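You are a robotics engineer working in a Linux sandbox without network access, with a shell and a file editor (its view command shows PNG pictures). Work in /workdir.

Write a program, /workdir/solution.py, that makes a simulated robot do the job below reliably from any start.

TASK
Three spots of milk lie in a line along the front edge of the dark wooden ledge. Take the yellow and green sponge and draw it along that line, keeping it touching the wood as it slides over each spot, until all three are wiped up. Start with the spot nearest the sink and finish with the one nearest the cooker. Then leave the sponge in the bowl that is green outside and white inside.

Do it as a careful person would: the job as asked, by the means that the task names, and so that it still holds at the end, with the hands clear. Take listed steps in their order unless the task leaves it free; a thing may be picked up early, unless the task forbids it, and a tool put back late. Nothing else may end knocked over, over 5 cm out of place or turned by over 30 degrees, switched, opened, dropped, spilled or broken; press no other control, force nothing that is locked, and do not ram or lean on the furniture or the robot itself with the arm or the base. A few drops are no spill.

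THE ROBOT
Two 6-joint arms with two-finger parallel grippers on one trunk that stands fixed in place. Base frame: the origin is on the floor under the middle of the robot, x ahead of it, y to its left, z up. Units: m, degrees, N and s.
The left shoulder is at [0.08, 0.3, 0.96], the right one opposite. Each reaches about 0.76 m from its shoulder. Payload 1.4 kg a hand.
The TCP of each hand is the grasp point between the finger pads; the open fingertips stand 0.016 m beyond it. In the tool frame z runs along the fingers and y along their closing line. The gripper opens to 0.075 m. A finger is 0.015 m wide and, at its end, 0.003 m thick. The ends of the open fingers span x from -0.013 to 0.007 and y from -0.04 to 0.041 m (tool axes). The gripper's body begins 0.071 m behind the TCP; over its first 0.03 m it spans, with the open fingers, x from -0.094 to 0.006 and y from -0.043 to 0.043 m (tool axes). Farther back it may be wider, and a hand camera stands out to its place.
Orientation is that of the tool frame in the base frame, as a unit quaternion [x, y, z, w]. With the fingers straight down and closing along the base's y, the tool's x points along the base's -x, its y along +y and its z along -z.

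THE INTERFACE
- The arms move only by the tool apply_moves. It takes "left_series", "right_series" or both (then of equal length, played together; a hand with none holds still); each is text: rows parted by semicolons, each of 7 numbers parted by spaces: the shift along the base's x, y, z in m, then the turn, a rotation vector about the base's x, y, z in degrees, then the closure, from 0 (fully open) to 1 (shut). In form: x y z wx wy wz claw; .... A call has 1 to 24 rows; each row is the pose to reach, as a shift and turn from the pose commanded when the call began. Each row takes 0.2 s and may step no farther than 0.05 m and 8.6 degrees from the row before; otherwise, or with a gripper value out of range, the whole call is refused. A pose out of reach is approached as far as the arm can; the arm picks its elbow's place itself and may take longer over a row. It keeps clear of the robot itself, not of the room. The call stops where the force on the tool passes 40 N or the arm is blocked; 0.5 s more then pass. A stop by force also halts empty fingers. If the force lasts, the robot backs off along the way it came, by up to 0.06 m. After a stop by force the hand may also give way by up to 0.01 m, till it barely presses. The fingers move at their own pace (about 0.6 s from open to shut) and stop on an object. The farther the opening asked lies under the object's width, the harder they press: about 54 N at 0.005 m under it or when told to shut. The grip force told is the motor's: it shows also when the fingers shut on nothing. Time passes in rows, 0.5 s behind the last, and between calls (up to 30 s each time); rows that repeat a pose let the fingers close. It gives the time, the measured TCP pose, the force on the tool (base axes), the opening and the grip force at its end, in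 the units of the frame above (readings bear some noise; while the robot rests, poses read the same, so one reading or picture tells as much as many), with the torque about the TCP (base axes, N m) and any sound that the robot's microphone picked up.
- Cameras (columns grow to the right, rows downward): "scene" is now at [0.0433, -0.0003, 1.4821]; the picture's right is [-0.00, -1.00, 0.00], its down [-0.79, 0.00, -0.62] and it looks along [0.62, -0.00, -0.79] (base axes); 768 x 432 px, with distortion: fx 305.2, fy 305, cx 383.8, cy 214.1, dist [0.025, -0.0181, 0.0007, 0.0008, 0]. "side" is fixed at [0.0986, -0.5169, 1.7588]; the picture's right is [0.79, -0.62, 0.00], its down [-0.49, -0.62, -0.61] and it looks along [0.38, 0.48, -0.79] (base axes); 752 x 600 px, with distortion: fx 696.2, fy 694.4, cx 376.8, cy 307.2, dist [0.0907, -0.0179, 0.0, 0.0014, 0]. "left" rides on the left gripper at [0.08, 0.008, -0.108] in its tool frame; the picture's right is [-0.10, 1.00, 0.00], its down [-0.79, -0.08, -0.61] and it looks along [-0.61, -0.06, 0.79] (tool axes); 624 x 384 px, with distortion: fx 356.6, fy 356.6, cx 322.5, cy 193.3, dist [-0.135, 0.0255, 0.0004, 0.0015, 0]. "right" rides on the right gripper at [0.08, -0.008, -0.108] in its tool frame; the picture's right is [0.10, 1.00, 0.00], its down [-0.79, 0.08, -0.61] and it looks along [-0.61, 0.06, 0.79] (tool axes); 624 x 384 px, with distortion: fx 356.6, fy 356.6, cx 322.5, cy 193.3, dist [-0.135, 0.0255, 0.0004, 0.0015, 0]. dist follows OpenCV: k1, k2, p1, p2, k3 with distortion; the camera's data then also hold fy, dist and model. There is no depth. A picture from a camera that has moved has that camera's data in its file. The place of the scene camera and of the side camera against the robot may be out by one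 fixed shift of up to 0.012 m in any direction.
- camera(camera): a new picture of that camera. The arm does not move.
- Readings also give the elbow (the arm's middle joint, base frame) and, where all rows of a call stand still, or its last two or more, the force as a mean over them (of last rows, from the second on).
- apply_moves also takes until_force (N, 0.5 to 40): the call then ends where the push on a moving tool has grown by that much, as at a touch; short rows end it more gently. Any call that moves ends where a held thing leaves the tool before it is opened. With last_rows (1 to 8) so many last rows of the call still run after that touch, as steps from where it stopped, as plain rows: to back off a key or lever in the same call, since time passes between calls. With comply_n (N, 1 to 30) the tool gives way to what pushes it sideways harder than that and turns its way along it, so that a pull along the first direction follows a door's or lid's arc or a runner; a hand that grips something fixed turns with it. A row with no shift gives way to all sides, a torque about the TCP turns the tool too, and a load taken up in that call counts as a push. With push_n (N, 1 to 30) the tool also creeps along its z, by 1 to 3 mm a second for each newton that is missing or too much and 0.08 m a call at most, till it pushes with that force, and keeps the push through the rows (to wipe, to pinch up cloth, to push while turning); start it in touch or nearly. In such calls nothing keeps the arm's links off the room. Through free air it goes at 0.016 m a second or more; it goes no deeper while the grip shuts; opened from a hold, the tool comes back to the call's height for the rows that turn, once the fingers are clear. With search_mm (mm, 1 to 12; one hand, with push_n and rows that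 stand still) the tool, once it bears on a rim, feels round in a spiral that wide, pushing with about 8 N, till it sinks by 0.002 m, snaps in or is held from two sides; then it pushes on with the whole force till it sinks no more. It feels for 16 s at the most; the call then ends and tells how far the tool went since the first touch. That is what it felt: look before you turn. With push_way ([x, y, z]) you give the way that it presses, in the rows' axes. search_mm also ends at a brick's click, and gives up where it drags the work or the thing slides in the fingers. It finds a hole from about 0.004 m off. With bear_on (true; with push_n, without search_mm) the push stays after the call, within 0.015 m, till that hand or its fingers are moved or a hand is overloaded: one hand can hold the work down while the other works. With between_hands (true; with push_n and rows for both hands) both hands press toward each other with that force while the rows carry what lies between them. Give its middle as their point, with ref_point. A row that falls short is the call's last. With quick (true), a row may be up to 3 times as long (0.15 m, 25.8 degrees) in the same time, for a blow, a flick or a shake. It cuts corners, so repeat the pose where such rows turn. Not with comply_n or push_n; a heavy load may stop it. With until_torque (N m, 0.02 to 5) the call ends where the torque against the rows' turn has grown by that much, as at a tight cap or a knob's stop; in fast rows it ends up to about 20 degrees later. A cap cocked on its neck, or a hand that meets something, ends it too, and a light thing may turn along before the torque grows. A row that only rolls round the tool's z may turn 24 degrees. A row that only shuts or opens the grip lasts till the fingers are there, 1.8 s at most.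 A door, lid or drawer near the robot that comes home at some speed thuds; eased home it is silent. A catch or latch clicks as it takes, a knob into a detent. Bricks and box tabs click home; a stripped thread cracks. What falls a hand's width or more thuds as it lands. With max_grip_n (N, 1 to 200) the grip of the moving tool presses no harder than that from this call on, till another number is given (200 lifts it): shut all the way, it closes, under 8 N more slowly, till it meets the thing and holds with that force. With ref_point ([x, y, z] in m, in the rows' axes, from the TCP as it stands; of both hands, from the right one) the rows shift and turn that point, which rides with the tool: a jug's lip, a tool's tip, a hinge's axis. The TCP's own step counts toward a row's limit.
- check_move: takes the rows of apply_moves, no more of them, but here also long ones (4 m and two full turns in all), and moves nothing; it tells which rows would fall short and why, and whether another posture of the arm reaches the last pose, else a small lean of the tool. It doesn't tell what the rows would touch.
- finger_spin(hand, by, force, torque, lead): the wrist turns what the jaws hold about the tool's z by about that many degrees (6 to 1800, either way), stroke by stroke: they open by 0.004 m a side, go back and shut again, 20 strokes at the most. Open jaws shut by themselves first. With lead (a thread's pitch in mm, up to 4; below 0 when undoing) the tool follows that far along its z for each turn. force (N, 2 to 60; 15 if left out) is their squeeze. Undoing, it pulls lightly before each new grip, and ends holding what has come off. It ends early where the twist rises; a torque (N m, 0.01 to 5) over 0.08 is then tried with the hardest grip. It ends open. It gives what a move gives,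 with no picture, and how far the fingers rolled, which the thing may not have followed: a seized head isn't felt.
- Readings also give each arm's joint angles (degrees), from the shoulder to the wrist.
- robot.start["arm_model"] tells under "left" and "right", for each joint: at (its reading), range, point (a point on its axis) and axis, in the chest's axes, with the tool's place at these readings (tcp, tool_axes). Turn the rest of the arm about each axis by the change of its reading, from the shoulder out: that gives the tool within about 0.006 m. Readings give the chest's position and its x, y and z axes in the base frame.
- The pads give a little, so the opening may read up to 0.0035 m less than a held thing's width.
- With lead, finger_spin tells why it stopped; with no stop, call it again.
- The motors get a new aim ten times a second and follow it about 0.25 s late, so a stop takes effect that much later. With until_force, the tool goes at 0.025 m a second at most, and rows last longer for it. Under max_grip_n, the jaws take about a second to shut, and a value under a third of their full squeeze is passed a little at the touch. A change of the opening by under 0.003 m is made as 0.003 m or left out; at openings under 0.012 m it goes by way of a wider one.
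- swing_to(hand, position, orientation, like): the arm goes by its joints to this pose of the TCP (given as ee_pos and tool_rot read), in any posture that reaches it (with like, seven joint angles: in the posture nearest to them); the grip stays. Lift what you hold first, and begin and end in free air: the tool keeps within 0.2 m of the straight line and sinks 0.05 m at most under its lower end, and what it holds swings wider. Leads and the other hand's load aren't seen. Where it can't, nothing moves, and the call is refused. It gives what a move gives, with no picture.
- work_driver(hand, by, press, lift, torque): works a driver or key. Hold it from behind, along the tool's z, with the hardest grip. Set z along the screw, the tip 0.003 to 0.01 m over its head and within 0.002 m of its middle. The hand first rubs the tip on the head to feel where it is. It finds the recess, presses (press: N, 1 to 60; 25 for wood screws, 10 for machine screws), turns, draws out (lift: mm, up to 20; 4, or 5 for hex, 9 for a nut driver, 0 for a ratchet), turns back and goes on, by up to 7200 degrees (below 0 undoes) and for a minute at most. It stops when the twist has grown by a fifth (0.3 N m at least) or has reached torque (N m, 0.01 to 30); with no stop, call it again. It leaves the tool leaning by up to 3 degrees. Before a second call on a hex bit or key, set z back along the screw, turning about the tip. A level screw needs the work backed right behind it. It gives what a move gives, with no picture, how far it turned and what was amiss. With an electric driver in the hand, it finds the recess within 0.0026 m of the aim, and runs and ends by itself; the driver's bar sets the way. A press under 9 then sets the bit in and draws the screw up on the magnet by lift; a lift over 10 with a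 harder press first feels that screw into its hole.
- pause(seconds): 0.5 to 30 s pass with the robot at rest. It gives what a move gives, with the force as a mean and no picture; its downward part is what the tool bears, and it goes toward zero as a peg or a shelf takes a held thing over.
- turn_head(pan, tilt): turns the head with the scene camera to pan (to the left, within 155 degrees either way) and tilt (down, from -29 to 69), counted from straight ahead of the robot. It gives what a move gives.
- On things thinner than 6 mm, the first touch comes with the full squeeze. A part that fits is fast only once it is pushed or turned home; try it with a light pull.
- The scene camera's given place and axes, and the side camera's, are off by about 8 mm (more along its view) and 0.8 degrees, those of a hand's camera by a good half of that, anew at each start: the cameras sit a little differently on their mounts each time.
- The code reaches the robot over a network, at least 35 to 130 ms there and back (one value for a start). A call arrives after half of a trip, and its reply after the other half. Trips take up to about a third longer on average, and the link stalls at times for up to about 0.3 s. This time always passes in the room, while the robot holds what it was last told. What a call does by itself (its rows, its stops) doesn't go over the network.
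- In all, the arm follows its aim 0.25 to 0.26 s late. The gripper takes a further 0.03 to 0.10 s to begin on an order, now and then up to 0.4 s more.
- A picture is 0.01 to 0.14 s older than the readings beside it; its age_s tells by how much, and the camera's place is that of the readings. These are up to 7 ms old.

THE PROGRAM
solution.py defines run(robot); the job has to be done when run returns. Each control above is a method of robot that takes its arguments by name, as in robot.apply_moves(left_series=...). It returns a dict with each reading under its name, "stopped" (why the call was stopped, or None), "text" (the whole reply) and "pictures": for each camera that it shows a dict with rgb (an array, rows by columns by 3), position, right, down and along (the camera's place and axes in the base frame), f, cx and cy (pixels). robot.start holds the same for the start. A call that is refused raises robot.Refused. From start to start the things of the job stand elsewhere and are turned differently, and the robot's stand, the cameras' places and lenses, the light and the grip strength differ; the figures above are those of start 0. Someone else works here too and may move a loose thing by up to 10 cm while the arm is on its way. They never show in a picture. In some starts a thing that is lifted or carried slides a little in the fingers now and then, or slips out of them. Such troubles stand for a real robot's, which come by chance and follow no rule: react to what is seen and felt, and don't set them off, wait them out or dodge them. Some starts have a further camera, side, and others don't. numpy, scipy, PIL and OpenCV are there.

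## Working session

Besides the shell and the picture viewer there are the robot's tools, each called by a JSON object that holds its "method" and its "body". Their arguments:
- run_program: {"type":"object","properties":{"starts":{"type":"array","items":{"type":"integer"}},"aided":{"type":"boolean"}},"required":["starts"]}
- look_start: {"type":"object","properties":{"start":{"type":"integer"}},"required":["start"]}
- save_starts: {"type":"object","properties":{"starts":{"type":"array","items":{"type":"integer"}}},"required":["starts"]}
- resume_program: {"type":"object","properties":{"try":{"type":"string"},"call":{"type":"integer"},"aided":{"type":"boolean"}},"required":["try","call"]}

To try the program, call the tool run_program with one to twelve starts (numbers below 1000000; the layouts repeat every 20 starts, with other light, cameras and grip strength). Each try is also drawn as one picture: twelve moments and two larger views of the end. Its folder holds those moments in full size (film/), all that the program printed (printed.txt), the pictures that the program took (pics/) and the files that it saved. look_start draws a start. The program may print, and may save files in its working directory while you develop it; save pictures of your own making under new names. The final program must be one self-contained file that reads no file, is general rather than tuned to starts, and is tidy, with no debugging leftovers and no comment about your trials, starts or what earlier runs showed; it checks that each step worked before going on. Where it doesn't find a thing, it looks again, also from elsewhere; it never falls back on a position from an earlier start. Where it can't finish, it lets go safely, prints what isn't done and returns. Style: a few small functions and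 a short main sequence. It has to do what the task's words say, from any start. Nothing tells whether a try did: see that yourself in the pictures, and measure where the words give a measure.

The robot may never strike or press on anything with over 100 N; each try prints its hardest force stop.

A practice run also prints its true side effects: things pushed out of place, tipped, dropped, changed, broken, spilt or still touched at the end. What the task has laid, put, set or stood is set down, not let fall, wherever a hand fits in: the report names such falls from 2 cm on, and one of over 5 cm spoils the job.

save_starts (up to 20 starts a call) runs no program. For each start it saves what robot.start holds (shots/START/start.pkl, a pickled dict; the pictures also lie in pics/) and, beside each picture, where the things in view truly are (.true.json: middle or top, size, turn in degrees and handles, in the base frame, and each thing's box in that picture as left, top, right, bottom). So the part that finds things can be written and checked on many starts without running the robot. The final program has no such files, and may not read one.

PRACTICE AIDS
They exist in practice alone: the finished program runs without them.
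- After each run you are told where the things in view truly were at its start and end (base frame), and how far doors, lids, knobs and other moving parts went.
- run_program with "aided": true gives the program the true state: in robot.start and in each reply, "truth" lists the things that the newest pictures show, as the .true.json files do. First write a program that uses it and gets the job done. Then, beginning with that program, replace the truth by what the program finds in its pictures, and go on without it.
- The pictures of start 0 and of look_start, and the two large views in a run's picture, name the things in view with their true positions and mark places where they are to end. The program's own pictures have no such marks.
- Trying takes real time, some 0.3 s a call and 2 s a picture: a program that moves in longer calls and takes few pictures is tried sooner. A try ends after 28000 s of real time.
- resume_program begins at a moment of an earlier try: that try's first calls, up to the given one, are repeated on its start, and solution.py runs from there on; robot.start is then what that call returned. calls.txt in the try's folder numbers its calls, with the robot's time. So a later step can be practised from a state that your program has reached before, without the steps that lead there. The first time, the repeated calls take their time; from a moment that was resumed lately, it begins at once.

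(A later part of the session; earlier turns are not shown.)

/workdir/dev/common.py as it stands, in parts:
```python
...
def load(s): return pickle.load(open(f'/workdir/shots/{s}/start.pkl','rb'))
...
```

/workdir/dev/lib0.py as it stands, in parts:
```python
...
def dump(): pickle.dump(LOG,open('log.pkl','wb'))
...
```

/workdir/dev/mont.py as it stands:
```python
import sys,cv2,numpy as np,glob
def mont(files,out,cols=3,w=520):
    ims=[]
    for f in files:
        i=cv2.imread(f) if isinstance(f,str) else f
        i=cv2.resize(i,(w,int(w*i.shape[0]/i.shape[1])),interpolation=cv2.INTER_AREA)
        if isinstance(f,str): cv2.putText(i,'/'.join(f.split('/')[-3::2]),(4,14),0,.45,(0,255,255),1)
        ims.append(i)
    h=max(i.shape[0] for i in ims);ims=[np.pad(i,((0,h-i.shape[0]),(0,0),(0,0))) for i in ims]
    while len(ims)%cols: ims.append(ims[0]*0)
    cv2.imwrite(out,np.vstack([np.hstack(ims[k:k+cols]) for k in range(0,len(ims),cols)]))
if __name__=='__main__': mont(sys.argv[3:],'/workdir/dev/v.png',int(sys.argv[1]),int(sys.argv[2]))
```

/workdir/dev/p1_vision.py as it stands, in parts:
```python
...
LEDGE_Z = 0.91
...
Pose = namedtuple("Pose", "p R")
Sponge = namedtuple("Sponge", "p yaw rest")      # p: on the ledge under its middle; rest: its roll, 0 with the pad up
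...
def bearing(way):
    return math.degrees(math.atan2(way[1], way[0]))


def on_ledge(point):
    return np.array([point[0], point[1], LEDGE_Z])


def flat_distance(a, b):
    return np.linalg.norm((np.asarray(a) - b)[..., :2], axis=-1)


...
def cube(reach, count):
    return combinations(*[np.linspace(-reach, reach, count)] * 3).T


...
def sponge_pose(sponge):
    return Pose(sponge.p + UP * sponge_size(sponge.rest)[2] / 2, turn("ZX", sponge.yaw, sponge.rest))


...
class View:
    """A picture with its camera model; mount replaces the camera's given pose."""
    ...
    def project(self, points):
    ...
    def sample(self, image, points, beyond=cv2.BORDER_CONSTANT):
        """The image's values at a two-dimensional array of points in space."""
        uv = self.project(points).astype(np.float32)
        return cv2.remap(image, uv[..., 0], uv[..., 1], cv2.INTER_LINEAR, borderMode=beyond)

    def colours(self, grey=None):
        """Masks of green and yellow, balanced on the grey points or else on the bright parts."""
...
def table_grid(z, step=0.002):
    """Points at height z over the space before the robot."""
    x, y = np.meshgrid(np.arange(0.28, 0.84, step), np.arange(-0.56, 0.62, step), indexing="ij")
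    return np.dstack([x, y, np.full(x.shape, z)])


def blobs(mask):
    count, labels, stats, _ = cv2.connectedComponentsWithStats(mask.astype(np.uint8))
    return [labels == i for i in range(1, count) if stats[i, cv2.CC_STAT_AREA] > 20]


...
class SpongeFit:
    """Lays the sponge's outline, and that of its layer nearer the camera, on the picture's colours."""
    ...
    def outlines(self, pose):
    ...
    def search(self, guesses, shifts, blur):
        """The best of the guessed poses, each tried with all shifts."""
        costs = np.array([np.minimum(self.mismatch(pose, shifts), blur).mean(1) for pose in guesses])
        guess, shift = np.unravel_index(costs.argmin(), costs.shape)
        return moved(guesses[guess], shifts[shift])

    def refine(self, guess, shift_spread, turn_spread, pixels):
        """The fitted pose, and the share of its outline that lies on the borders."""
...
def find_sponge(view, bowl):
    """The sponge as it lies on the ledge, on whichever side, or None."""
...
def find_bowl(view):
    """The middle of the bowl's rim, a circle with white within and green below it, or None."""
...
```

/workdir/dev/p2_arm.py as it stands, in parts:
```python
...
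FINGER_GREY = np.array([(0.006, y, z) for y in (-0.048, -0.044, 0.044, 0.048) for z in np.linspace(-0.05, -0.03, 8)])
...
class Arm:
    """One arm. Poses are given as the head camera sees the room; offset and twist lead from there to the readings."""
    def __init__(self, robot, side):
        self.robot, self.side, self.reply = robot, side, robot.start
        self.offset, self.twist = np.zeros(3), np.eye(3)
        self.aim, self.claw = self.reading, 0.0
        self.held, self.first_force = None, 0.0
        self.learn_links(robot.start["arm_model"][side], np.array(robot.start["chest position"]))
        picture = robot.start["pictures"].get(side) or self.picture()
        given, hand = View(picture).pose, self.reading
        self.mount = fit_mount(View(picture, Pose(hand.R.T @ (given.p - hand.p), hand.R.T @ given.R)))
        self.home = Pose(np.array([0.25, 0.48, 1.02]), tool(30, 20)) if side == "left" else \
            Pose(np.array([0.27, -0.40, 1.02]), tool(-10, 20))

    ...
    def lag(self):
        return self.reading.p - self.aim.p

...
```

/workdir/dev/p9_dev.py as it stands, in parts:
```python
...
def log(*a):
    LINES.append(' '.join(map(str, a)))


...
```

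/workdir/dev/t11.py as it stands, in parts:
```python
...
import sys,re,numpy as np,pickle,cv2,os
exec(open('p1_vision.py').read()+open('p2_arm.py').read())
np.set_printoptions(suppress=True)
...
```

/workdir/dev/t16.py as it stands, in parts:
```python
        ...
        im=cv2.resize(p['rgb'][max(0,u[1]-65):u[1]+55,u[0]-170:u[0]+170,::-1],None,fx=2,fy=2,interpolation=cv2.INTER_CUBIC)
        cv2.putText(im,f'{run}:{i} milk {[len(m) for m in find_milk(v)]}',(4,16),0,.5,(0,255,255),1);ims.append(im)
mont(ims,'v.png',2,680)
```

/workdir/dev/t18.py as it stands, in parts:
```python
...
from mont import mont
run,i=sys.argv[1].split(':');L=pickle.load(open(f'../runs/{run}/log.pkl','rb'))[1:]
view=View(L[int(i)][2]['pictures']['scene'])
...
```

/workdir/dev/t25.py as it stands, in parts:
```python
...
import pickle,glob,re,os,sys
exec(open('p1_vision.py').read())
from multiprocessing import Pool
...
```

View /workdir/runs/014_start78/film.png

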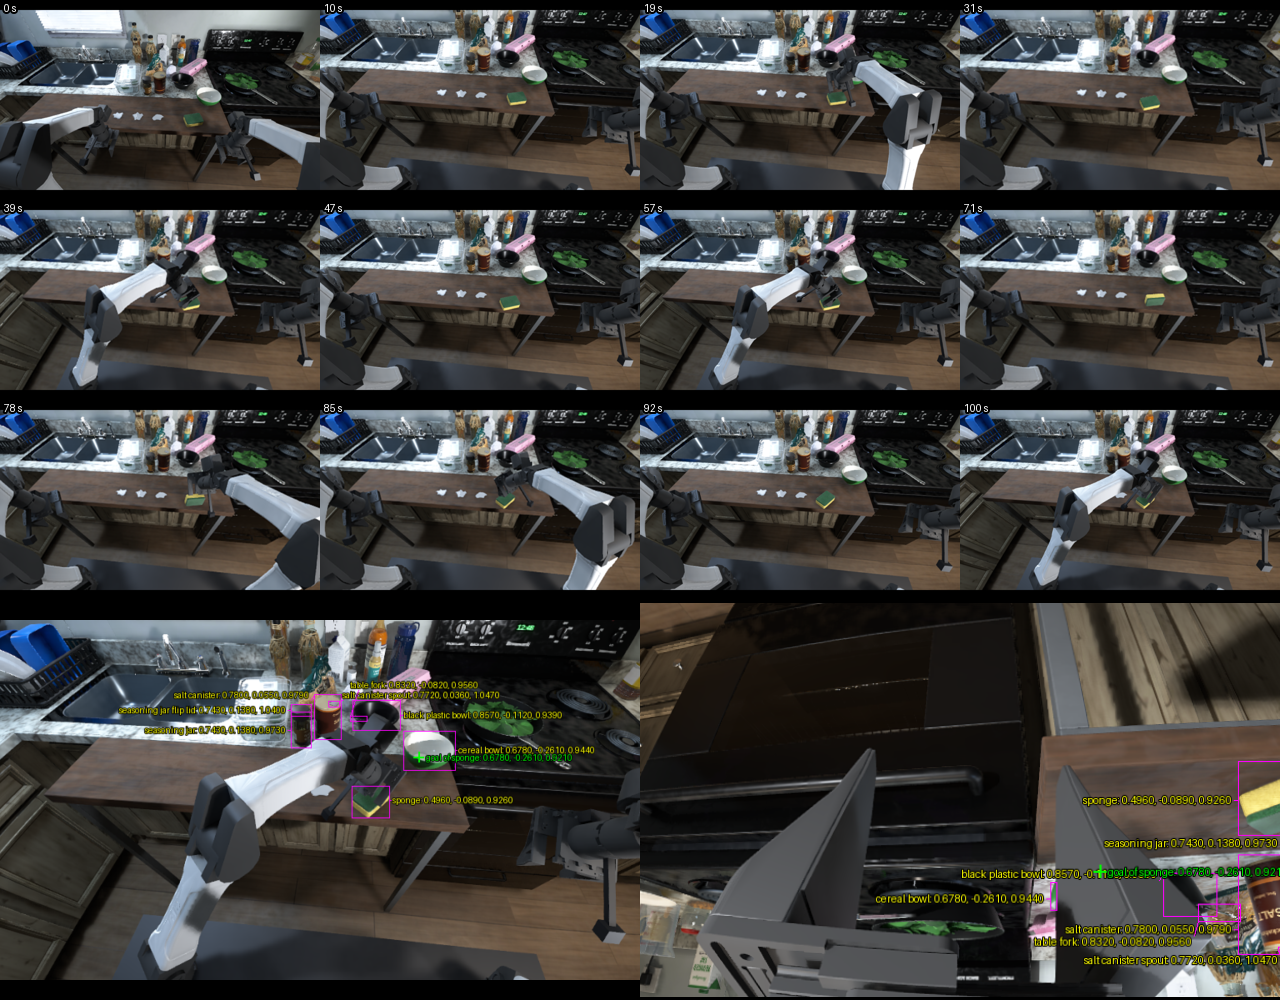

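```bash
cd /workdir/dev; grep -E ' pic ' ../runs/014_start78/log.txt | cut -c1-100 | tr -s ' ' | tr '\n' ';'; cat > t26.py <<'E'
# raw hand pictures with colour masks: RUN:idx,..
import sys,types,pickle
exec(open('p1_vision.py').read()+open('p2_arm.py').read())
from mont import mont
ims=[]
for arg in sys.argv[1:]:
    run,idx=arg.split(':');L=pickle.load(open(f'../runs/{run}/log.pkl','rb'));start=L.pop(0)
    robot=types.SimpleNamespace(start=start);A={k:Arm(robot,k) for k in ('left','right')}
    for i in map(int,idx.split(',')):
        n,cam,r=L[i];p=r['pictures'][cam];v=View(p,A[cam].mount if cam in A else None);im=p['rgb'][...,::-1].copy()
        gm,ym=v.colours(FINGER_GREY if cam in A else None)
        for m,c in ((gm,(255,128,0)),(ym,(255,0,255))):
            cs,_=cv2.findContours(m,cv2.RETR_LIST,cv2.CHAIN_APPROX_NONE);cv2.drawContours(im,cs,-1,c,1)
        if cam in A:
            for u in v.project(FINGER_GREY): cv2.circle(im,tuple(np.round(u).astype(int)),1,(0,255,255),-1)
            print(run,i,np.median(v.sample(v.rgb,FINGER_GREY[None])[0],0))
        cv2.putText(im,f'{run}:{i}',(4,376),0,.5,(0,255,255),1);ims.append(im)
mont(ims,'v.png',2,624)
E
python t26.py 014_start78:5,7,8,16
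```

```text
 #6 pic 0 scene sponge [0.51, -0.151, 0.926] yaw -76 top 0.942 bowl [0.678, -0.261, 0.944]; #8 pic 1 right sponge [0.51, -0.151, 0.926] yaw -76 top 0.942 bowl [0.678, -0.261, 0.944]; #12 pic 2 right sponge [0.51, -0.151, 0.926] yaw -76 top 0.942 bowl [0.678, -0.261, 0.944]; #13 pic 3 scene sponge [0.51, -0.151, 0.926] yaw -76 top 0.942 bowl [0.678, -0.261, 0.944]; #22 pic 4 scene sponge [0.475, -0.111, 0.926] yaw -71 top 0.942 bowl [0.678, -0.261, 0.944]; #24 pic 5 left sponge [0.475, -0.111, 0.926] yaw -71 top 0.942 bowl [0.678, -0.261, 0.944]; #28 pic 6 scene sponge [0.475, -0.111, 0.926] yaw -71 top 0.942 bowl [0.678, -0.261, 0.944]; #30 pic 7 left sponge [0.475, -0.111, 0.926] yaw -71 top 0.942 bowl [0.678, -0.261, 0.944]; #33 pic 8 left sponge [0.475, -0.111, 0.926] yaw -71 top 0.942 bowl [0.678, -0.261, 0.944]; #34 pic 9 scene sponge [0.475, -0.111, 0.926] yaw -71 top 0.942 bowl [0.678, -0.261, 0.944]; #45 pic 10 scene sponge [0.484, -0.135, 0.943] yaw -79 top 0.975 bowl [0.678, -0.261, 0.944; #47 pic 11 right sponge [0.484, -0.135, 0.943] yaw -79 top 0.975 bowl [0.678, -0.261, 0.944; #50 pic 12 right sponge [0.484, -0.135, 0.943] yaw -79 top 0.975 bowl [0.678, -0.261, 0.944; #51 pic 13 scene sponge [0.484, -0.135, 0.943] yaw -79 top 0.975 bowl [0.678, -0.261, 0.944; #60 pic 14 scene sponge [0.496, -0.089, 0.926] yaw -41 top 0.942 bowl [0.678, -0.261, 0.944; #62 pic 15 left sponge [0.496, -0.089, 0.926] yaw -41 top 0.942 bowl [0.678, -0.261, 0.944]; #64 pic 16 left sponge [0.496, -0.089, 0.926] yaw -41 top 0.942 bowl [0.678, -0.261, 0.944];014_start78 5 [66.265625 65.83984  65.08789 ]
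014_start78 7 [45.033203 42.33789  40.49414 ]
014_start78 8 [55.4917   53.180664 50.359375]
014_start78 16 [55.064453 51.20215  47.466797]
```

View /workdir/dev/v.png

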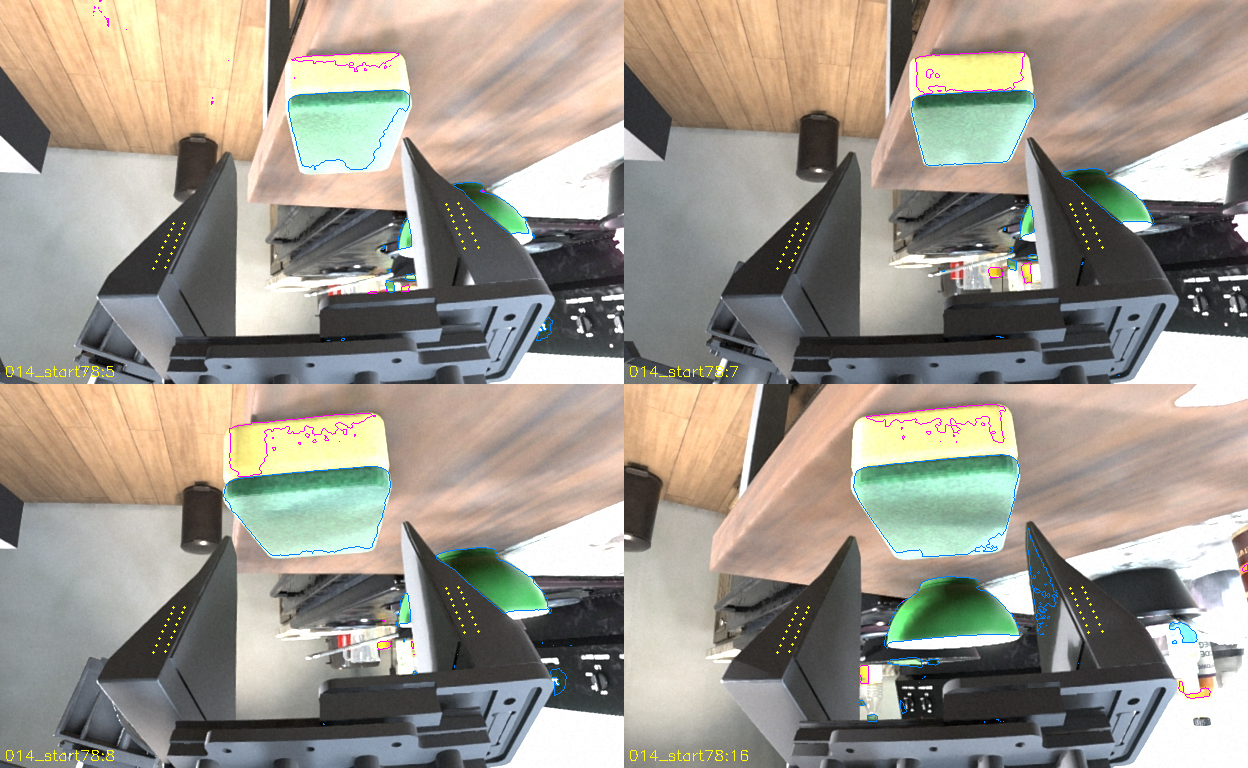

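```bash
cd /workdir/dev; python - <<'E'
import pickle,numpy as np,cv2
L=pickle.load(open('../runs/014_start78/log.pkl','rb'))[1:]
def at(i,pts):
    im=cv2.blur(L[i][2]['pictures']['left']['rgb'],(3,3));return {k:im[y,x].tolist() for k,(x,y) in pts.items()}
print(at(5,dict(foam=(340,80),foam2=(400,80),foam3=(295,75),foamedge=(405,70),pad=(340,130),padfar=(350,168),padedge=(398,140),wood=(430,60),wood2=(290,30),wood3=(275,170),floor=(150,30),floor2=(100,20),floor3=(230,90),lino=(270,250))))
print(at(16,dict(foam=(300,65),foam2=(380,60),foamL=(235,60),foamR=(390,50),pad=(300,130),padfar=(370,165),wood=(420,60),wood2=(200,120),floor=(50,30))))
E
cat > t27.py <<'E'
# collect hand pictures with their sight guesses
import sys,types,pickle,glob
exec(open('p1_vision.py').read()+open('p2_arm.py').read()+open('p3_plan.py').read())
from multiprocessing import Pool
def one(d):
    L=pickle.load(open(d+'/log.pkl','rb'));start=L.pop(0);out=[]
    robot=types.SimpleNamespace(start=start);A={k:Arm(robot,k) for k in ('left','right')};nominal={}
    for k,a in A.items():
        g=View(start['pictures'][k]).pose;h=a.reading;nominal[k]=Pose(h.R.T@(g.p-h.p),h.R.T@g.R)
    for i,(n,cam,r) in enumerate(L):
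        t=[t for t in r.get('truth') or [] if t['name']=='sponge']
        if cam=='scene' or not t: continue
        p=r['pictures'][cam];t=t[0];c=np.array(t['corners'])[:,:2];e=sorted([c[1]-c[0],c[2]-c[1]],key=lambda v:-np.linalg.norm(v))[0]
        g=View(p).pose;R=g.R@nominal[cam].R.T;hand=Pose(g.p-R@nominal[cam].p,R);v=View(p,A[cam].mount);fit=SpongeFit(v,FINGER_GREY);best=None
        for rest in ((0,180) if t['top_z']<.96 else (90,-90)):
            lying=sponge_pose(Sponge(on_ledge(t['centre']),bearing(e),rest));guess=Pose(hand.R.T@(lying.p-hand.p),hand.R.T@lying.R)
            try: seen,share=fit.refine(fit.search([guess],cube(.045,19),15),[0.02]*3,[4]*3,1.5)
            except ValueError: seen,share=guess,0
            if best is None or share>best[0]: best=share,tuple(seen),tuple(guess),rest
            if share>.8: break
        out.append(dict(name=f'{d[8:]}:{i}',pic=p,mount=tuple(A[cam].mount),share=best[0],seen=best[1],guess=best[2],rest=best[3]))
    return out
R=[o for x in Pool(2).map(one,sorted(glob.glob('../runs/00[789]_*')+glob.glob('../runs/014_*'))) for o in x]
pickle.dump(R,open('hand.pkl','wb'));print(len(R),np.percentile([r['share'] for r in R],[0,2,5,10,25,50]))
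print([(r['name'],r['rest'],round(r['share'],2)) for r in R if r['share']<.7])
E
time python t27.py 2>&1 | grep -v Warn
```

```text
{'foam': [254, 254, 191], 'foam2': [255, 254, 226], 'foam3': [255, 255, 194], 'foamedge': [248, 246, 226], 'pad': [188, 251, 211], 'padfar': [221, 255, 244], 'padedge': [252, 245, 237], 'wood': [194, 170, 153], 'wood2': [72, 67, 62], 'wood3': [187, 164, 154], 'floor': [254, 252, 195], 'floor2': [253, 237, 180], 'floor3': [248, 211, 161], 'lino': [156, 146, 130]}
{'foam': [254, 254, 185], 'foam2': [254, 255, 189], 'foamL': [255, 254, 247], 'foamR': [220, 216, 179], 'pad': [136, 176, 150], 'padfar': [214, 254, 252], 'wood': [169, 151, 141], 'wood2': [190, 150, 130], 'floor': [252, 206, 156]}
340 [0.09285714 0.51514286 0.60714286 0.72071429 0.87857143 0.96428571]
[('007_start4:2', 0, np.float64(0.69)), ('007_start4:20', -90, np.float64(0.62)), ('007_start4:24', -90, np.float64(0.65)), ('007_start4:26', -90, np.float64(0.61)), ('007_start4:28', -90, np.float64(0.62)), ('007_start4:30', -90, np.float64(0.62)), ('007_start4:32', -90, np.float64(0.6)), ('007_start4:34', -90, np.float64(0.59)), ('007_start4:36', -90, np.float64(0.59)), ('007_start4:38', -90, np.float64(0.61)), ('007_start4:40', -90, np.float64(0.61)), ('007_start4:42', -90, np.float64(0.63)), ('007_start4:44', -90, np.float64(0.61)), ('008_start21:1', 0, np.float64(0.54)), ('009_start45:15', -90, np.float64(0.6)), ('014_start61:1', 180, np.float64(0.09)), ('014_start61:3', 0, np.float64(0.52)), ('014_start63:5', 90, np.float64(0.47)), ('014_start63:7', 90, np.float64(0.49)), ('014_start63:9', 90, np.float64(0.49)), ('014_start63:11', 90, np.float64(0.54)), ('014_start63:12', 90, np.float64(0.53)), ('014_start65:17', -90, np.float64(0.61)), ('014_start67:21', -90, np.float64(0.39)),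 ('014_start67:23', -90, np.float64(0.59)), ('014_start68:20', -90, np.float64(0.65)), ('014_start71:11', -90, np.float64(0.65)), ('014_start78:5', 180, np.float64(0.26)), ('014_start78:12', -90, np.float64(0.64)), ('014_start78:16', 180, np.float64(0.31))]
real	1m10.210s
user	1m58.784s
sys	0m15.162s
```

```bash
cd /workdir/dev; cat > t28.py <<'E'
# show collected hand pictures with masks and a fresh fit: names...
import sys,pickle
exec(open('p1_vision.py').read()+open('p2_arm.py').read())
from mont import mont
R={r['name']:r for r in pickle.load(open('hand.pkl','rb'))};ims=[]
for name in sys.argv[1:]:
    name,*gain=name.split('*');r=R[name];p=dict(r['pic'])
    if gain: p['rgb']=np.clip(p['rgb']*float(gain[0]),0,255).astype(np.uint8)
    v=View(p,Pose(*r['mount']));fit=SpongeFit(v,FINGER_GREY);im=p['rgb'][...,::-1].copy()
    for m,c in zip(v.colours(FINGER_GREY),((255,128,0),(255,0,255))):
        cs,_=cv2.findContours(m,cv2.RETR_LIST,cv2.CHAIN_APPROX_NONE);cv2.drawContours(im,cs,-1,c,1)
    try: seen,share=fit.refine(fit.search([Pose(*r['guess'])],cube(.045,19),15),[0.02]*3,[4]*3,1.5)
    except ValueError: seen,share=Pose(*r['guess']),0
    for o,_ in fit.outlines(seen):
        for u in v.project(o@seen.R.T+seen.p): cv2.circle(im,tuple(np.round(u).astype(int)),1,(0,0,255),-1)
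    im=im[:250,130:530].copy();cv2.putText(im,f'{name} {share:.2f}',(4,244),0,.5,(0,255,255),1);ims.append(im)
mont(ims,'v.png',3,440)
E
python t28.py 007_start4:2 008_start21:1 014_start61:1 014_start61:3 014_start63:5 014_start63:12 014_start67:21 014_start67:23 014_start78:12
```

```text
(no output)
```

View /workdir/dev/v.png

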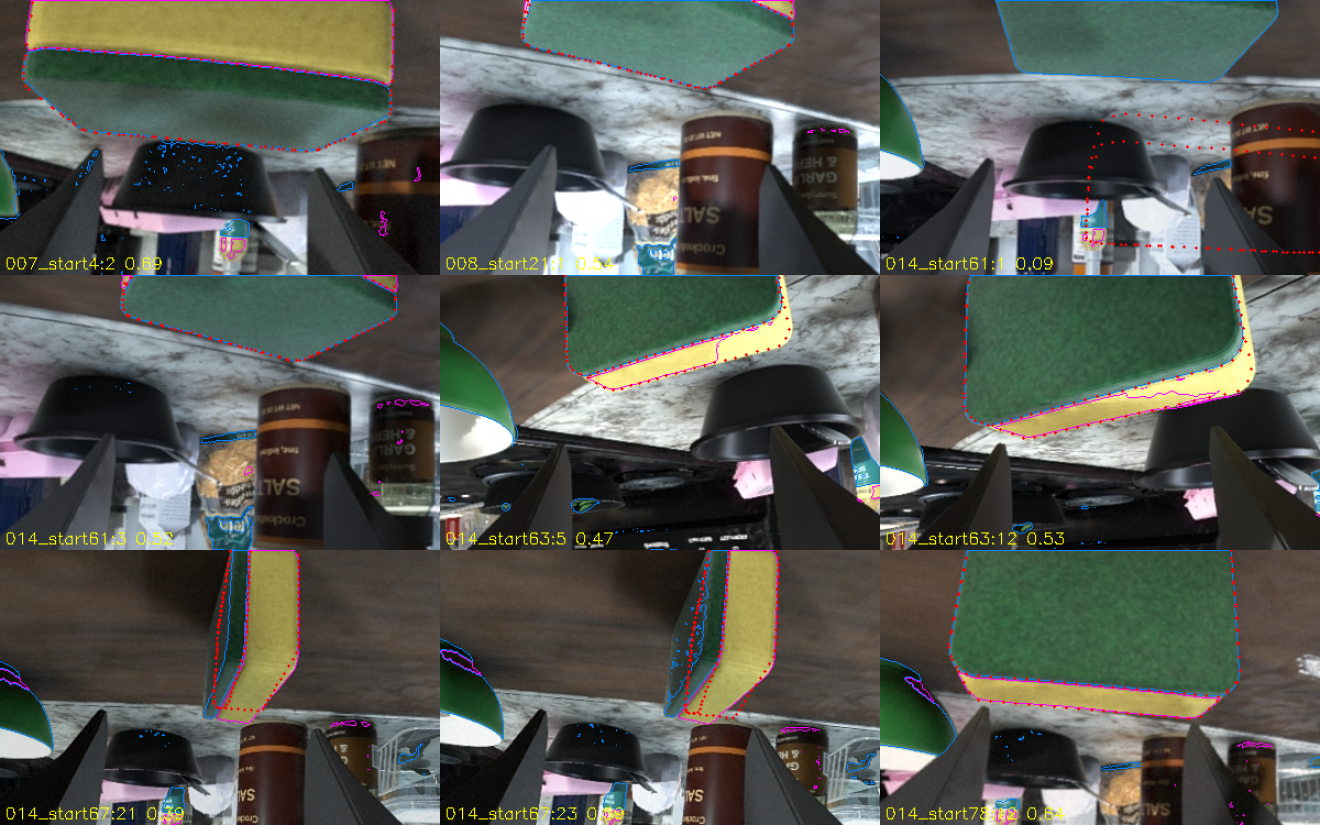

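```bash
cd /workdir; cat > dev/t29.py <<'E'
# drags: planned against achieved
import sys,re,os,numpy as np
num=lambda s:np.array([float(x) for x in re.findall(r'-?\d+\.?\d*(?:e-?\d+)?',s)])
for d in sys.argv[1:]:
    f=d+'/log.txt' if os.path.exists(d+'/log.txt') else d+'/printed.txt'
    L=open(f).read().split('\n');drag=None
    for l in L:
        if '] scene ' in l and 'None' not in l:
            v=num(l.split('array(')[1])[:5]
            if drag: print(d[5:].ljust(12),drag,f'got d=({(v[0]-s[0])*1e3:4.0f},{(v[1]-s[1])*1e3:4.0f},{(v[3]-s[3]+90)%180-90:4.0f}) rest {s[4]:.0f}>{v[4]:.0f}');drag=None
            s=v
        if l.startswith('[        slide') and 'None' not in l: plan=num(l.split('ang=')[1]);side=l.split(', ')[1][0]
        if '] pressed' in l: lag=num(l.split('lag=')[1])[:3]
        if '] dragged' in l:
            drag=f'{side} skew {plan[0]-90:3.0f} lean {plan[1]:.0f} beyond {plan[4]*1e3:3.0f} lag {lag[0]:3.0f},{lag[1]:3.0f},{lag[2]:3.0f} endlag {num(l.split("lag=")[1])[2]:3.0f} want d=({(plan[8]-s[0])*1e3:4.0f},{(plan[9]-s[1])*1e3:4.0f},{plan[11]-plan[6]:4.0f})'
E
python dev/t29.py runs/00[789]_* runs/014_*; cut -c1-175 runs/014_start69/log.txt | grep -A42 '\] lane' | head -48 | tr -s ' '
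```

```text
007_start11  r skew   0 lean 38 beyond   8 lag  12,  4, 18 endlag  20 want d=( -74,  13,  18) got d=( -50,   9,  16) rest 0>0
007_start13  r skew   0 lean 30 beyond  10 lag  10,  4, 17 endlag  18 want d=( -34,  20,  26) got d=(  -4,   6,  24) rest 0>0
007_start18  r skew   0 lean 30 beyond  10 lag  14,  3, 16 endlag   4 want d=(  -8,  89,  27) got d=( -25,  18,  20) rest 0>0
007_start19  r skew   0 lean 30 beyond  10 lag  12,  5, 18 endlag  20 want d=( -54,   5,   7) got d=( -27,   5,   7) rest 0>0
007_start4   r skew   0 lean 52 beyond  -2 lag   5,  3, 18 endlag  16 want d=(-133,   0,  66) got d=(-112,  -2,  68) rest 0>0
008_start21  r skew  25 lean 45 beyond   6 lag   5,  4, 17 endlag  16 want d=( -90,  -3,  37) got d=( -67,  -5,  35) rest 0>0
008_start23  l skew   0 lean 45 beyond   6 lag  10, -4, 16 endlag  16 want d=(-133, -39,  30) got d=(-115, -34,  31) rest 0>0
008_start24  r skew  25 lean 45 beyond   0 lag   8,  2, 16 endlag  17 want d=(-134,   4,  45) got d=(-111,   6,  46) rest 0>0
008_start27  l skew   0 lean 45 beyond  -6 lag   8, -2, 17 endlag  17 want d=(-128, -15,  54) got d=(-121, -18,  57) rest 0>0
008_start38  r skew   0 lean 30 beyond  10 lag  12,  2, 15 endlag   4 want d=(  -7,  88,  29) got d=( -43,  50,  20) rest 0>0
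008_start44  r skew  25 lean 45 beyond   6 lag   8,  2, 16 endlag  13 want d=(-127,  -2,  66) got d=(-104,   6,  67) rest 0>0
009_start58  r skew   0 lean 30 beyond  10 lag  14,  5, 16 endlag   4 want d=(  -1,  73,  28) got d=( -26,  29,  16) rest 0>0
014_start61  r skew  25 lean 45 beyond   6 lag   5,  2, 17 endlag  17 want d=( -94,  -8,  46) got d=( -67,  -6,  48) rest 0>0
014_start63  l skew -25 lean 45 beyond   0 lag   6, -7, 12 endlag  14 want d=( -22,  16,  50) got d=( -11,  13,  35) rest 90>90
014_start64  r skew  25 lean 45 beyond   6 lag   7,  3, 15 endlag  15 want d=(-107,   6,  66) got d=( -89,   5,  69) rest 0>0
014_start67  l skew   0 lean 45 beyond  -0 lag   8, -5, 19 endlag  18 want d=(-132, -13,  52) got d=(-117, -15,  57) rest 0>0
014_start71  r skew   0 lean 30 beyond  10 lag  11,  4, 17 endlag  18 want d=( -38,  14,  29) got d=(  -6,   5,  27) rest 0>0
014_start71  r skew   0 lean 38 beyond   2 lag  10,  3, 14 endlag   0 want d=( -79,  27,  17) got d=( -13,  40, -15) rest 90>180
014_start78  r skew   0 lean 30 beyond  10 lag  15,  5, 16 endlag   5 want d=(  -6,  77,  18) got d=( -35,  40,   6) rest 0>0
014_start78  r skew   0 lean 38 beyond   2 lag   5,  3, 18 endlag   3 want d=(  15,  62,  37) got d=(  10,  46,  35) rest 90>0
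[ 30.6] lane 0.095 10
 #25 l rows=5 t=32.3 p=[0.5741, 0.0687, 0.9639] ang=[-25.2 36.7 -3.3] F=[2.5, -1.0, 1.6] w=0.0411 gf=7.6 
 #26 l rows=16 t=36.1 p=[0.4882, 0.437, 0.954] ang=[-0.2 25.7 -1.7] F=[6.7, 0.6, 2.0] w=0.0411 gf=7.3 
 #27 l rows=2 t=37.2 p=[0.484, 0.4354, 0.9384] ang=[-0.1 24.7 -2. ] F=[4.8, 2.2, 1.0] w=0.0411 gf=8.0 
 #28 l rows=2 t=38.1 p=[0.4835, 0.4362, 0.9405] ang=[-0.1 24.7 -2. ] F=[-0.7, -1.2, -2.1] w=0.0411 gf=8.5 
 #29 l rows=2 t=39.1 p=[0.4861, 0.4371, 0.9455] ang=[-0. 25.1 -1.8] F=[-0.8, -1.3, -2.3] w=0.0411 gf=8.0 
 #30 pic 5 scene sponge [0.482, 0.435, 0.941] yaw 0 top 0.96 bowl [0.516, -0.178, 0.944]
[ 39.1] align [-0.0005 0.0015 0. ] believed [0.4778 0.4339 0.944 ]
 #31 l rows=4 t=40.6 p=[0.4859, 0.4362, 0.9296] ang=[-0.2 25.4 -1.7] F=[5.0, 1.7, 2.0] w=0.0411 gf=8.2 
 #32 l rows=2 t=41.6 p=[0.4857, 0.4364, 0.9283] ang=[-0.1 25.8 -1.6] F=[4.2, 1.3, 3.0] w=0.0412 gf=8.5 
 #33 l rows=2 t=42.5 p=[0.4857, 0.4364, 0.9279] ang=[-0.1 25.9 -1.5] F=[4.9, 2.2, 5.6] w=0.0412 gf=8.3 
 #34 l rows=2 t=43.5 p=[0.4855, 0.4363, 0.9279] ang=[-0.2 26.2 -1.5] F=[4.6, 1.6, 7.6] w=0.0412 gf=8.4 
 #35 l rows=2 t=44.4 p=[0.4855, 0.4362, 0.9277] ang=[-0.2 26.5 -1.4] F=[3.9, 2.1, 8.5] w=0.0412 gf=8.7 
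[ 44.4] depth left pose=[0.4728 0.4345 0.9331] ang=[ 0.3 30.7 0.3] lag=[ 0.4 1.5 14.7] F=[3.9, 2.1, 8.5] w=0.0412 gf=8.7 0
 #36 pic 6 scene sponge [0.481, 0.435, 0.927] yaw 0 top 0.943 bowl [0.516, -0.178, 0.944]
[ 44.4] align [0. 0. 0.] believed [0.4769 0.4346 0.9276]
 #37 l rows=5 t=46.0 p=[0.4851, 0.4346, 0.9292] ang=[ 1.2 27. 2.1] F=[-0.7, 0.3, 0.8] w=0.0411 gf=7.6 stopped in row 3 (left hand): the held thing left the tool; the
 #38 l rows=5 t=47.4 p=[0.4883, 0.4286, 0.929] ang=[ 0.2 27.8 0.5] F=[0.2, -0.5, 0.7] w=0.0411 gf=7.8 stopped in row 3 (left hand): the held thing left the tool; the 
 #39 l rows=5 t=48.9 p=[0.4889, 0.4283, 0.9295] ang=[ 0.7 27.7 1. ] F=[-0.1, 0.3, 1.0] w=0.0411 gf=7.7 stopped in row 3 (left hand): the held thing left the tool; the
 #40 l rows=5 t=50.5 p=[0.4899, 0.4269, 0.9295] ang=[ 1.2 28. 2.4] F=[0.6, 0.0, 0.3] w=0.0411 gf=7.4 stopped in row 4 (left hand): the held thing left the tool; the 
 #41 l rows=6 t=52.3 p=[0.4908, 0.4129, 0.9287] ang=[ 1.3 28. 1.8] F=[5.8, 5.8, 4.7] w=0.041 gf=6.5 
[ 52.3] stroke left pose=[0.4781 0.4112 0.9354] ang=[ 2. 32.3 3.3] lag=[ 6.3 20.7 12. ] F=[5.8, 5.8, 4.7] w=0.041 gf=6.5 [0.4722 0.3905 0.9344]
 #42 l rows=5 t=53.8 p=[0.49, 0.3681, 0.9279] ang=[ 1. 28.7 1.4] F=[6.1, 4.3, 4.2] w=0.041 gf=7.3 
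[ 53.8] stroke left pose=[0.4773 0.3664 0.9336] ang=[ 1.6 33. 3. ] lag=[11.6 18.4 10.2] F=[6.1, 4.3, 4.2] w=0.041 gf=7.3 [0.472 0.348 0.9344]
 #43 pic 7 scene sponge [0.486, 0.37, 0.927] yaw 1 top 0.945 bowl [0.516, -0.178, 0.944]
[ 53.8] align [0.002 0.005 0. ] believed [0.4816 0.3669 0.9277]
 #44 l rows=5 t=55.5 p=[0.4854, 0.3202, 0.9274] ang=[ 1. 29.1 1. ] F=[5.0, 4.0, 4.4] w=0.041 gf=6.0 
[ 55.5] stroke left pose=[0.4747 0.3235 0.9339] ang=[ 1.6 33.4 2.6] lag=[13.6 16.5 10.5] F=[5.0, 4.0, 4.4] w=0.041 gf=6.0 [0.4727 0.307 0.9344]
 #45 l rows=5 t=57.1 p=[0.4815, 0.2667, 0.9269] ang=[-0.3 28.7 -0.7] F=[2.2, 0.2, 2.8] w=0.0411 gf=8.5 
[ 57.1] stroke left pose=[0.4708 0.27 0.9339] ang=[ 0.2 33. 0.9] lag=[11.1 4. 10.5] F=[2.2, 0.2, 2.8] w=0.0411 gf=8.5 [0.4733 0.266 0.9344]
 #46 pic 8 scene sponge [0.478, 0.268, 0.927] yaw 0 top 0.944 bowl [0.516, -0.178, 0.944]
[ 57.1] align [ 0. -0.001 0. ] believed [0.4751 0.2701 0.9277]
 #47 l rows=5 t=59.3 p=[0.4793, 0.237, 0.9275] ang=[ 0.1 28.5 -0.4] F=[-1.1, 0.7, 0.3] w=0.0411 gf=8.0 stopped in row 5 (left hand): the held thing left the tool; the 
 #48 l rows=3 t=61.1 p=[0.4792, 0.2355, 0.9275] ang=[ 0.5 28. 0.2] F=[0.6, 0.8, 0.5] w=0.0411 gf=7.9 stopped in row 3 (left hand): the held thing left the tool; the 
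 #49 l rows=3 t=62.8 p=[0.4794, 0.235, 0.9275] ang=[ 0.7 28.1 0.3] F=[0.3, 0.3, 0.6] w=0.0411 gf=8.1 stopped in row 3 (left hand): the held thing left the tool; the c
 #50 l rows=2 t=63.8 p=[0.4785, 0.2288, 0.9264] ang=[-0.1 27.7 -1.4] F=[-2.1, 2.2, 1.9] w=0.0411 gf=7.9 
[ 63.8] stroke left pose=[0.4678 0.2311 0.9339] ang=[ 0.4 31.9 0.3] lag=[ 4.8 6.1 10.5] F=[-2.1, 2.2, 1.9] w=0.0411 gf=7.9 [0.474 0.225 0.9344]
 #51 l rows=5 t=65.0 p=[0.4794, 0.2254, 0.9275] ang=[ 0.7 27.8 0.8] F=[0.2, 0.6, 0.7] w=0.0411 gf=8.1 stopped in row 2 (left hand): the held thing left the tool; the 
 #52 l rows=5 t=66.6 p=[0.4798, 0.2137, 0.9276] ang=[ 1. 27.4 1.2] F=[-0.1, 1.5, 0.5] w=0.0411 gf=8.5 stopped in row 4 (left hand): the held thing left the tool; the
 #53 l rows=5 t=68.2 p=[0.4805, 0.2142, 0.9273] ang=[ 0.4 27.7 -0.3] F=[0.4, -0.5, 1.4] w=0.0411 gf=8.2 stopped in row 3 (left hand): the held thing left the tool; the
 #54 l rows=5 t=69.6 p=[0.4805, 0.2142, 0.9275] ang=[ 0.5 27.5 0.1] F=[-1.0, 0.1, 0.3] w=0.0411 gf=8.1 stopped in row 3 (left hand): the held thing left the tool; the
 #55 l rows=5 t=71.2 p=[0.4806, 0.2142, 0.9276] ang=[ 0.6 27.7 0.4] F=[0.6, -0.4, 0.2] w=0.0411 gf=7.9 stopped in row 3 (left hand): the held thing left the tool; the
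[ 71.2] Setback: stopped in row 3 (left hand): the held thing left the tool; the commanded pose is now the measured one
--
[ 105.4] lane 0.095 5
 #82 l rows=5 t=106.9 p=[0.5768, 0.0657, 0.9646] ang=[-25.5 36.3 -3.2] F=[-10.5, 4.2, -4.2] w=0.041 gf=7.4 
 #83 l rows=16 t=110.8 p=[0.4847, 0.4352, 0.9526] ang=[-0.5 29.8 -1.8] F=[-2.2, -2.5, -1.2] w=0.041 gf=7.1 
 #84 l rows=2 t=111.8 p=[0.4838, 0.4349, 0.9427] ang=[-0.5 29.8 -1.8] F=[4.7, 0.9, 0.9] w=0.041 gf=6.9 
```

```bash
cd /workdir; cut -c1-185 runs/014_start67/log.txt | grep -B22 -m1 'did not get' | tr -s ' '
```

```text
 #66 l rows=1 t=88.6 p=[0.4507, 0.0587, 0.9325] ang=[ 0.7 27.3 -0.1] F=[3.4, -3.5, 1.9] w=0.0423 gf=7.6 
 #67 l rows=2 t=89.6 p=[0.4512, 0.0581, 0.9306] ang=[ 0.7 27.5 -0.1] F=[0.2, -1.2, 2.7] w=0.0423 gf=7.3 
 #68 l rows=2 t=90.6 p=[0.4515, 0.0579, 0.9287] ang=[ 0.7 27.5 -0.2] F=[-2.5, 1.3, 2.2] w=0.0426 gf=7.4 
 #69 l rows=1 t=91.6 p=[0.4511, 0.0614, 0.9285] ang=[ 0.3 27.4 0.3] F=[0.5, -0.7, 4.7] w=0.0747 gf=0.0 
 #70 l rows=7 t=93.6 p=[0.4083, 0.0766, 0.9922] ang=[ 0.2 27.4 0.2] F=[5.7, -1.8, 1.4] w=0.075 gf=0.2 
 #71 l rows=16 t=97.4 p=[0.2472, 0.4753, 1.0139] ang=[30.6 17.6 1.9] F=[-1.8, -1.7, -2.3] w=0.075 gf=0.2 
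 #73 pic 16 scene sponge [0.446, 0.059, 0.926] yaw -5 top 0.942 bowl [0.572, -0.18, 0.944]
[ 98.5] scene sponge=Sponge(p=array([0.4513, 0.0601, 0.91 ]), yaw=-4.687574209221617, rest=0) bowl=[ 0.587 -0.182 0.978] spots=[[0.484, 0.347], [0.488, 0.226], [0.487, 0.102]] milk=0
[ 98.5] fetch right 0.681 Held(ang=[-0. 38. 0.] p=[-0.004 0. 0.0239] yaw=-5 rest=0) 
[ carry (0.724, left, Held(ang=[-0. 30. 0.] p=[-0.004 0. 0.0244] yaw=-5 rest=0), [0.4563 0.06 0.91 ], 0.000) 
[ slide (0.945, right, Held(ang=[90. 45. 0.] p=[-0. 0.0055 0.0303] yaw=-5 rest=0), [0.4563 0.06 0.91 ], 0.000)
 #74 r rows=16 t=105.8 p=[0.4022, 0.0417, 0.9962] ang=[-4.5 37.9 0.4] F=[-5.7, -8.3, -4.4] w=0.075 gf=0.0 
 #75 pic 17 right sponge [0.446, 0.059, 0.926] yaw -5 top 0.942 bowl [0.572, -0.18, 0.944]
[ 105.8] sight offset [-2.1 9. -0.5] twist [-3.3 -0.6 0.6] share 0.943 right pose=[0.4043 0.0327 0.9967] ang=[-3.9 38.8 -2.8] lag=[2.5 0.4 3.3] F=[-5.7, -8.3, -4.4] w=0.075 gf=0.0
 #76 r rows=3 t=107.3 p=[0.4186, 0.0684, 0.9714] ang=[-5.3 37.6 2.9] F=[-6.1, -10.6, -3.6] w=0.075 gf=0.1 
 #77 r rows=2 t=108.3 p=[0.419, 0.0714, 0.9675] ang=[-5.5 37.6 3. ] F=[-1.8, -3.7, 0.5] w=0.075 gf=0.1 
 #78 pic 18 right sponge [0.446, 0.059, 0.926] yaw -5 top 0.942 bowl [0.572, -0.18, 0.944]
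[ 108.3] sight offset [-3.4 8.6 0.5] twist [-3.4 -0.5 1.1] share 0.957 right pose=[0.4224 0.0628 0.967 ] ang=[-4.4 38.4 -0.4] lag=[ 0.2 -3. 3.4] F=[-1.8, -3.7, 0.5] w=0.075 gf=0.1
 #79 pic 19 scene sponge [0.446, 0.059, 0.926] yaw -5 top 0.942 bowl [0.572, -0.18, 0.944]
 #80 r rows=4 t=110.3 p=[0.4422, 0.0669, 0.9471] ang=[-6. 38. 3.4] F=[-2.3, -0.6, 2.6] w=0.075 gf=0.1 
 #81 r rows=2 t=111.3 p=[0.4454, 0.0687, 0.9336] ang=[-6. 38. 3.3] F=[-0.2, -0.4, 2.5] w=0.075 gf=0.0 
 #82 r rows=1 t=112.3 p=[0.4458, 0.0694, 0.933] ang=[-6.1 38.1 3.4] F=[-0.8, -0.8, 2.9] w=0.0411 gf=0.6 
[ 112.3] Setback: the fingers did not get the sponge
```

```bash
cd /workdir/dev; grep -E ' pic ' ../runs/014_start71/log.txt | sed -n '15,22p' | cut -c1-80 | tr -s ' ' | tr '\n' ';'; cat > t30.py <<'E'
# head fit on logged pictures: RUN:idx,..
import sys,pickle
exec(open('p1_vision.py').read())
from mont import mont
ims=[]
for arg in sys.argv[1:]:
  run,idx=arg.split(':');L=pickle.load(open(f'../runs/{run}/log.pkl','rb'))[1:]
  for i in map(int,idx.split(',')):
    r=L[i][2];p=r['pictures']['scene'];view=View(p);t=[t for t in r['truth'] if t['name']=='sponge'][0];u=view.project(np.array(t['centre'])).astype(int)
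    fit, grid = SpongeFit(view), table_grid(LEDGE_Z + 0.025);G,Y=view.colours()
    green, yellow = (view.sample(mask, grid) > 0 for mask in (G,Y))
    K=4;im=cv2.resize(p['rgb'][u[1]-35:u[1]+35,u[0]-50:u[0]+50,::-1],None,fx=K,fy=K,interpolation=cv2.INTER_NEAREST)
    for m,c in ((G,(255,128,0)),(Y,(255,0,255))):
        cs,_=cv2.findContours(cv2.resize(m[u[1]-35:u[1]+35,u[0]-50:u[0]+50],None,fx=K,fy=K,interpolation=cv2.INTER_NEAREST),cv2.RETR_LIST,cv2.CHAIN_APPROX_NONE);cv2.drawContours(im,cs,-1,c,1)
    for blob in blobs(view.sample(fit.mask, grid)):
        if flat_distance(grid[blob].mean(0),t['centre'])<.06: print(i,blob.sum(),(blob&yellow).sum(),(blob&green).sum())
    s=find_sponge(view,find_bowl(view));print(s)
    if s:
        pose=sponge_pose(s)
        for o,_ in fit.outlines(pose):
            for q in view.project(o@pose.R.T+pose.p): cv2.circle(im,tuple(np.round((q-u+[50.5,35.5])*K).astype(int)),1,(0,0,255),-1)
    ims.append(im)
mont(ims,'v.png',3,400)
E
python t30.py 014_start71:13,17,18,19,20,21
python - <<'E'
# z lag at the end of the descent, by outcome
import glob,re,os,numpy as np
num=lambda s:np.array([float(x) for x in re.findall(r'-?\d+\.?\d*(?:e-?\d+)?',s)])
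ok=[];bad=[]
for d in sorted(glob.glob('../runs/00[789]_*')+glob.glob('../runs/014_*')):
    f=d+'/log.txt' if os.path.exists(d+'/log.txt') else d+'/printed.txt'
    L=open(f).read().split('\n')
    for i,l in enumerate(L):
        if '] fetch' in l: gz=num(l.split(' p=')[1])[2]
        if '] sight' in l: oz=num(l.split('offset')[1])[2]/1e3
        if ' pic ' in l and ' scene' in l and '] sight' in L[i-1]:
            M=[m for m in L[i+1:i+14] if 'rows=' in m and not (' rows=1 ' in m and 'w=0.07' in m)]
            k=next((k for k,m in enumerate(M) if num(m.split(' w=')[1])[0]<.07),None)
            if k is None or abs(num(M[k].split(' w=')[1])[0]-.055)<.002: continue
            first=next((m for m in M[:k] if num(m.split(' p=')[1])[2]<.957),None)
            if first is None: continue
            lag=(num(first.split(' p=')[1])[2]-.91-gz-oz)*1e3
            (ok if num(M[k].split('gf=')[1])[0]>2 else bad).append((round(lag,1),d[8:]))
print(len(ok),np.percentile([o[0] for o in ok],[0,5,50,90,95]),sorted(ok)[-6:]);print(bad)
E
```

```text
 #60 pic 14 scene sponge [0.535, -0.094, 0.926] yaw -83 top 0.942 bowl [; #62 pic 15 scene sponge [0.535, -0.094, 0.926] yaw -83 top 0.942 bowl [; #64 pic 16 scene sponge [0.535, -0.094, 0.926] yaw -83 top 0.942 bowl [; #66 pic 17 right sponge [0.535, -0.094, 0.926] yaw -83 top 0.942 bowl [; #70 pic 18 right sponge [0.535, -0.094, 0.926] yaw -83 top 0.942 bowl [; #73 pic 19 right sponge [0.535, -0.094, 0.926] yaw -83 top 0.942 bowl [; #74 pic 20 scene sponge [0.535, -0.094, 0.926] yaw -83 top 0.942 bowl [; #83 pic 21 scene sponge [0.495, -0.103, 0.926] yaw -62 top 0.942 bowl [;13 2238 2202 31
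None
106 [-3.    1.25  4.95  7.9   8.2 ] [(np.float64(8.2), '014_start69'), (np.float64(8.3), '009_start54'), (np.float64(8.6), '014_start64'), (np.float64(9.0), '008_start23'), (np.float64(9.2), '007_start15'), (np.float64(12.4), '008_start27')]
[(np.float64(13.5), '007_start4'), (np.float64(12.6), '009_start45'), (np.float64(10.6), '009_start59'), (np.float64(7.6), '014_start63'), (np.float64(12.0), '014_start65'), (np.float64(12.7), '014_start67'), (np.float64(14.7), '014_start68'), (np.float64(-2.5), '014_start71'), (np.float64(10.8), '014_start78')]Traceback (most recent call last):
  File "/workdir/dev/t30.py", line 9, in <module>
    r=L[i][2];p=r['pictures']['scene'];view=View(p);t=[t for t in r['truth'] if t['name']=='sponge'][0];u=view.project(np.array(t['centre'])).astype(int)
                ~~~~~~~~~~~~~^^^^^^^^^
KeyError: 'scene'
```

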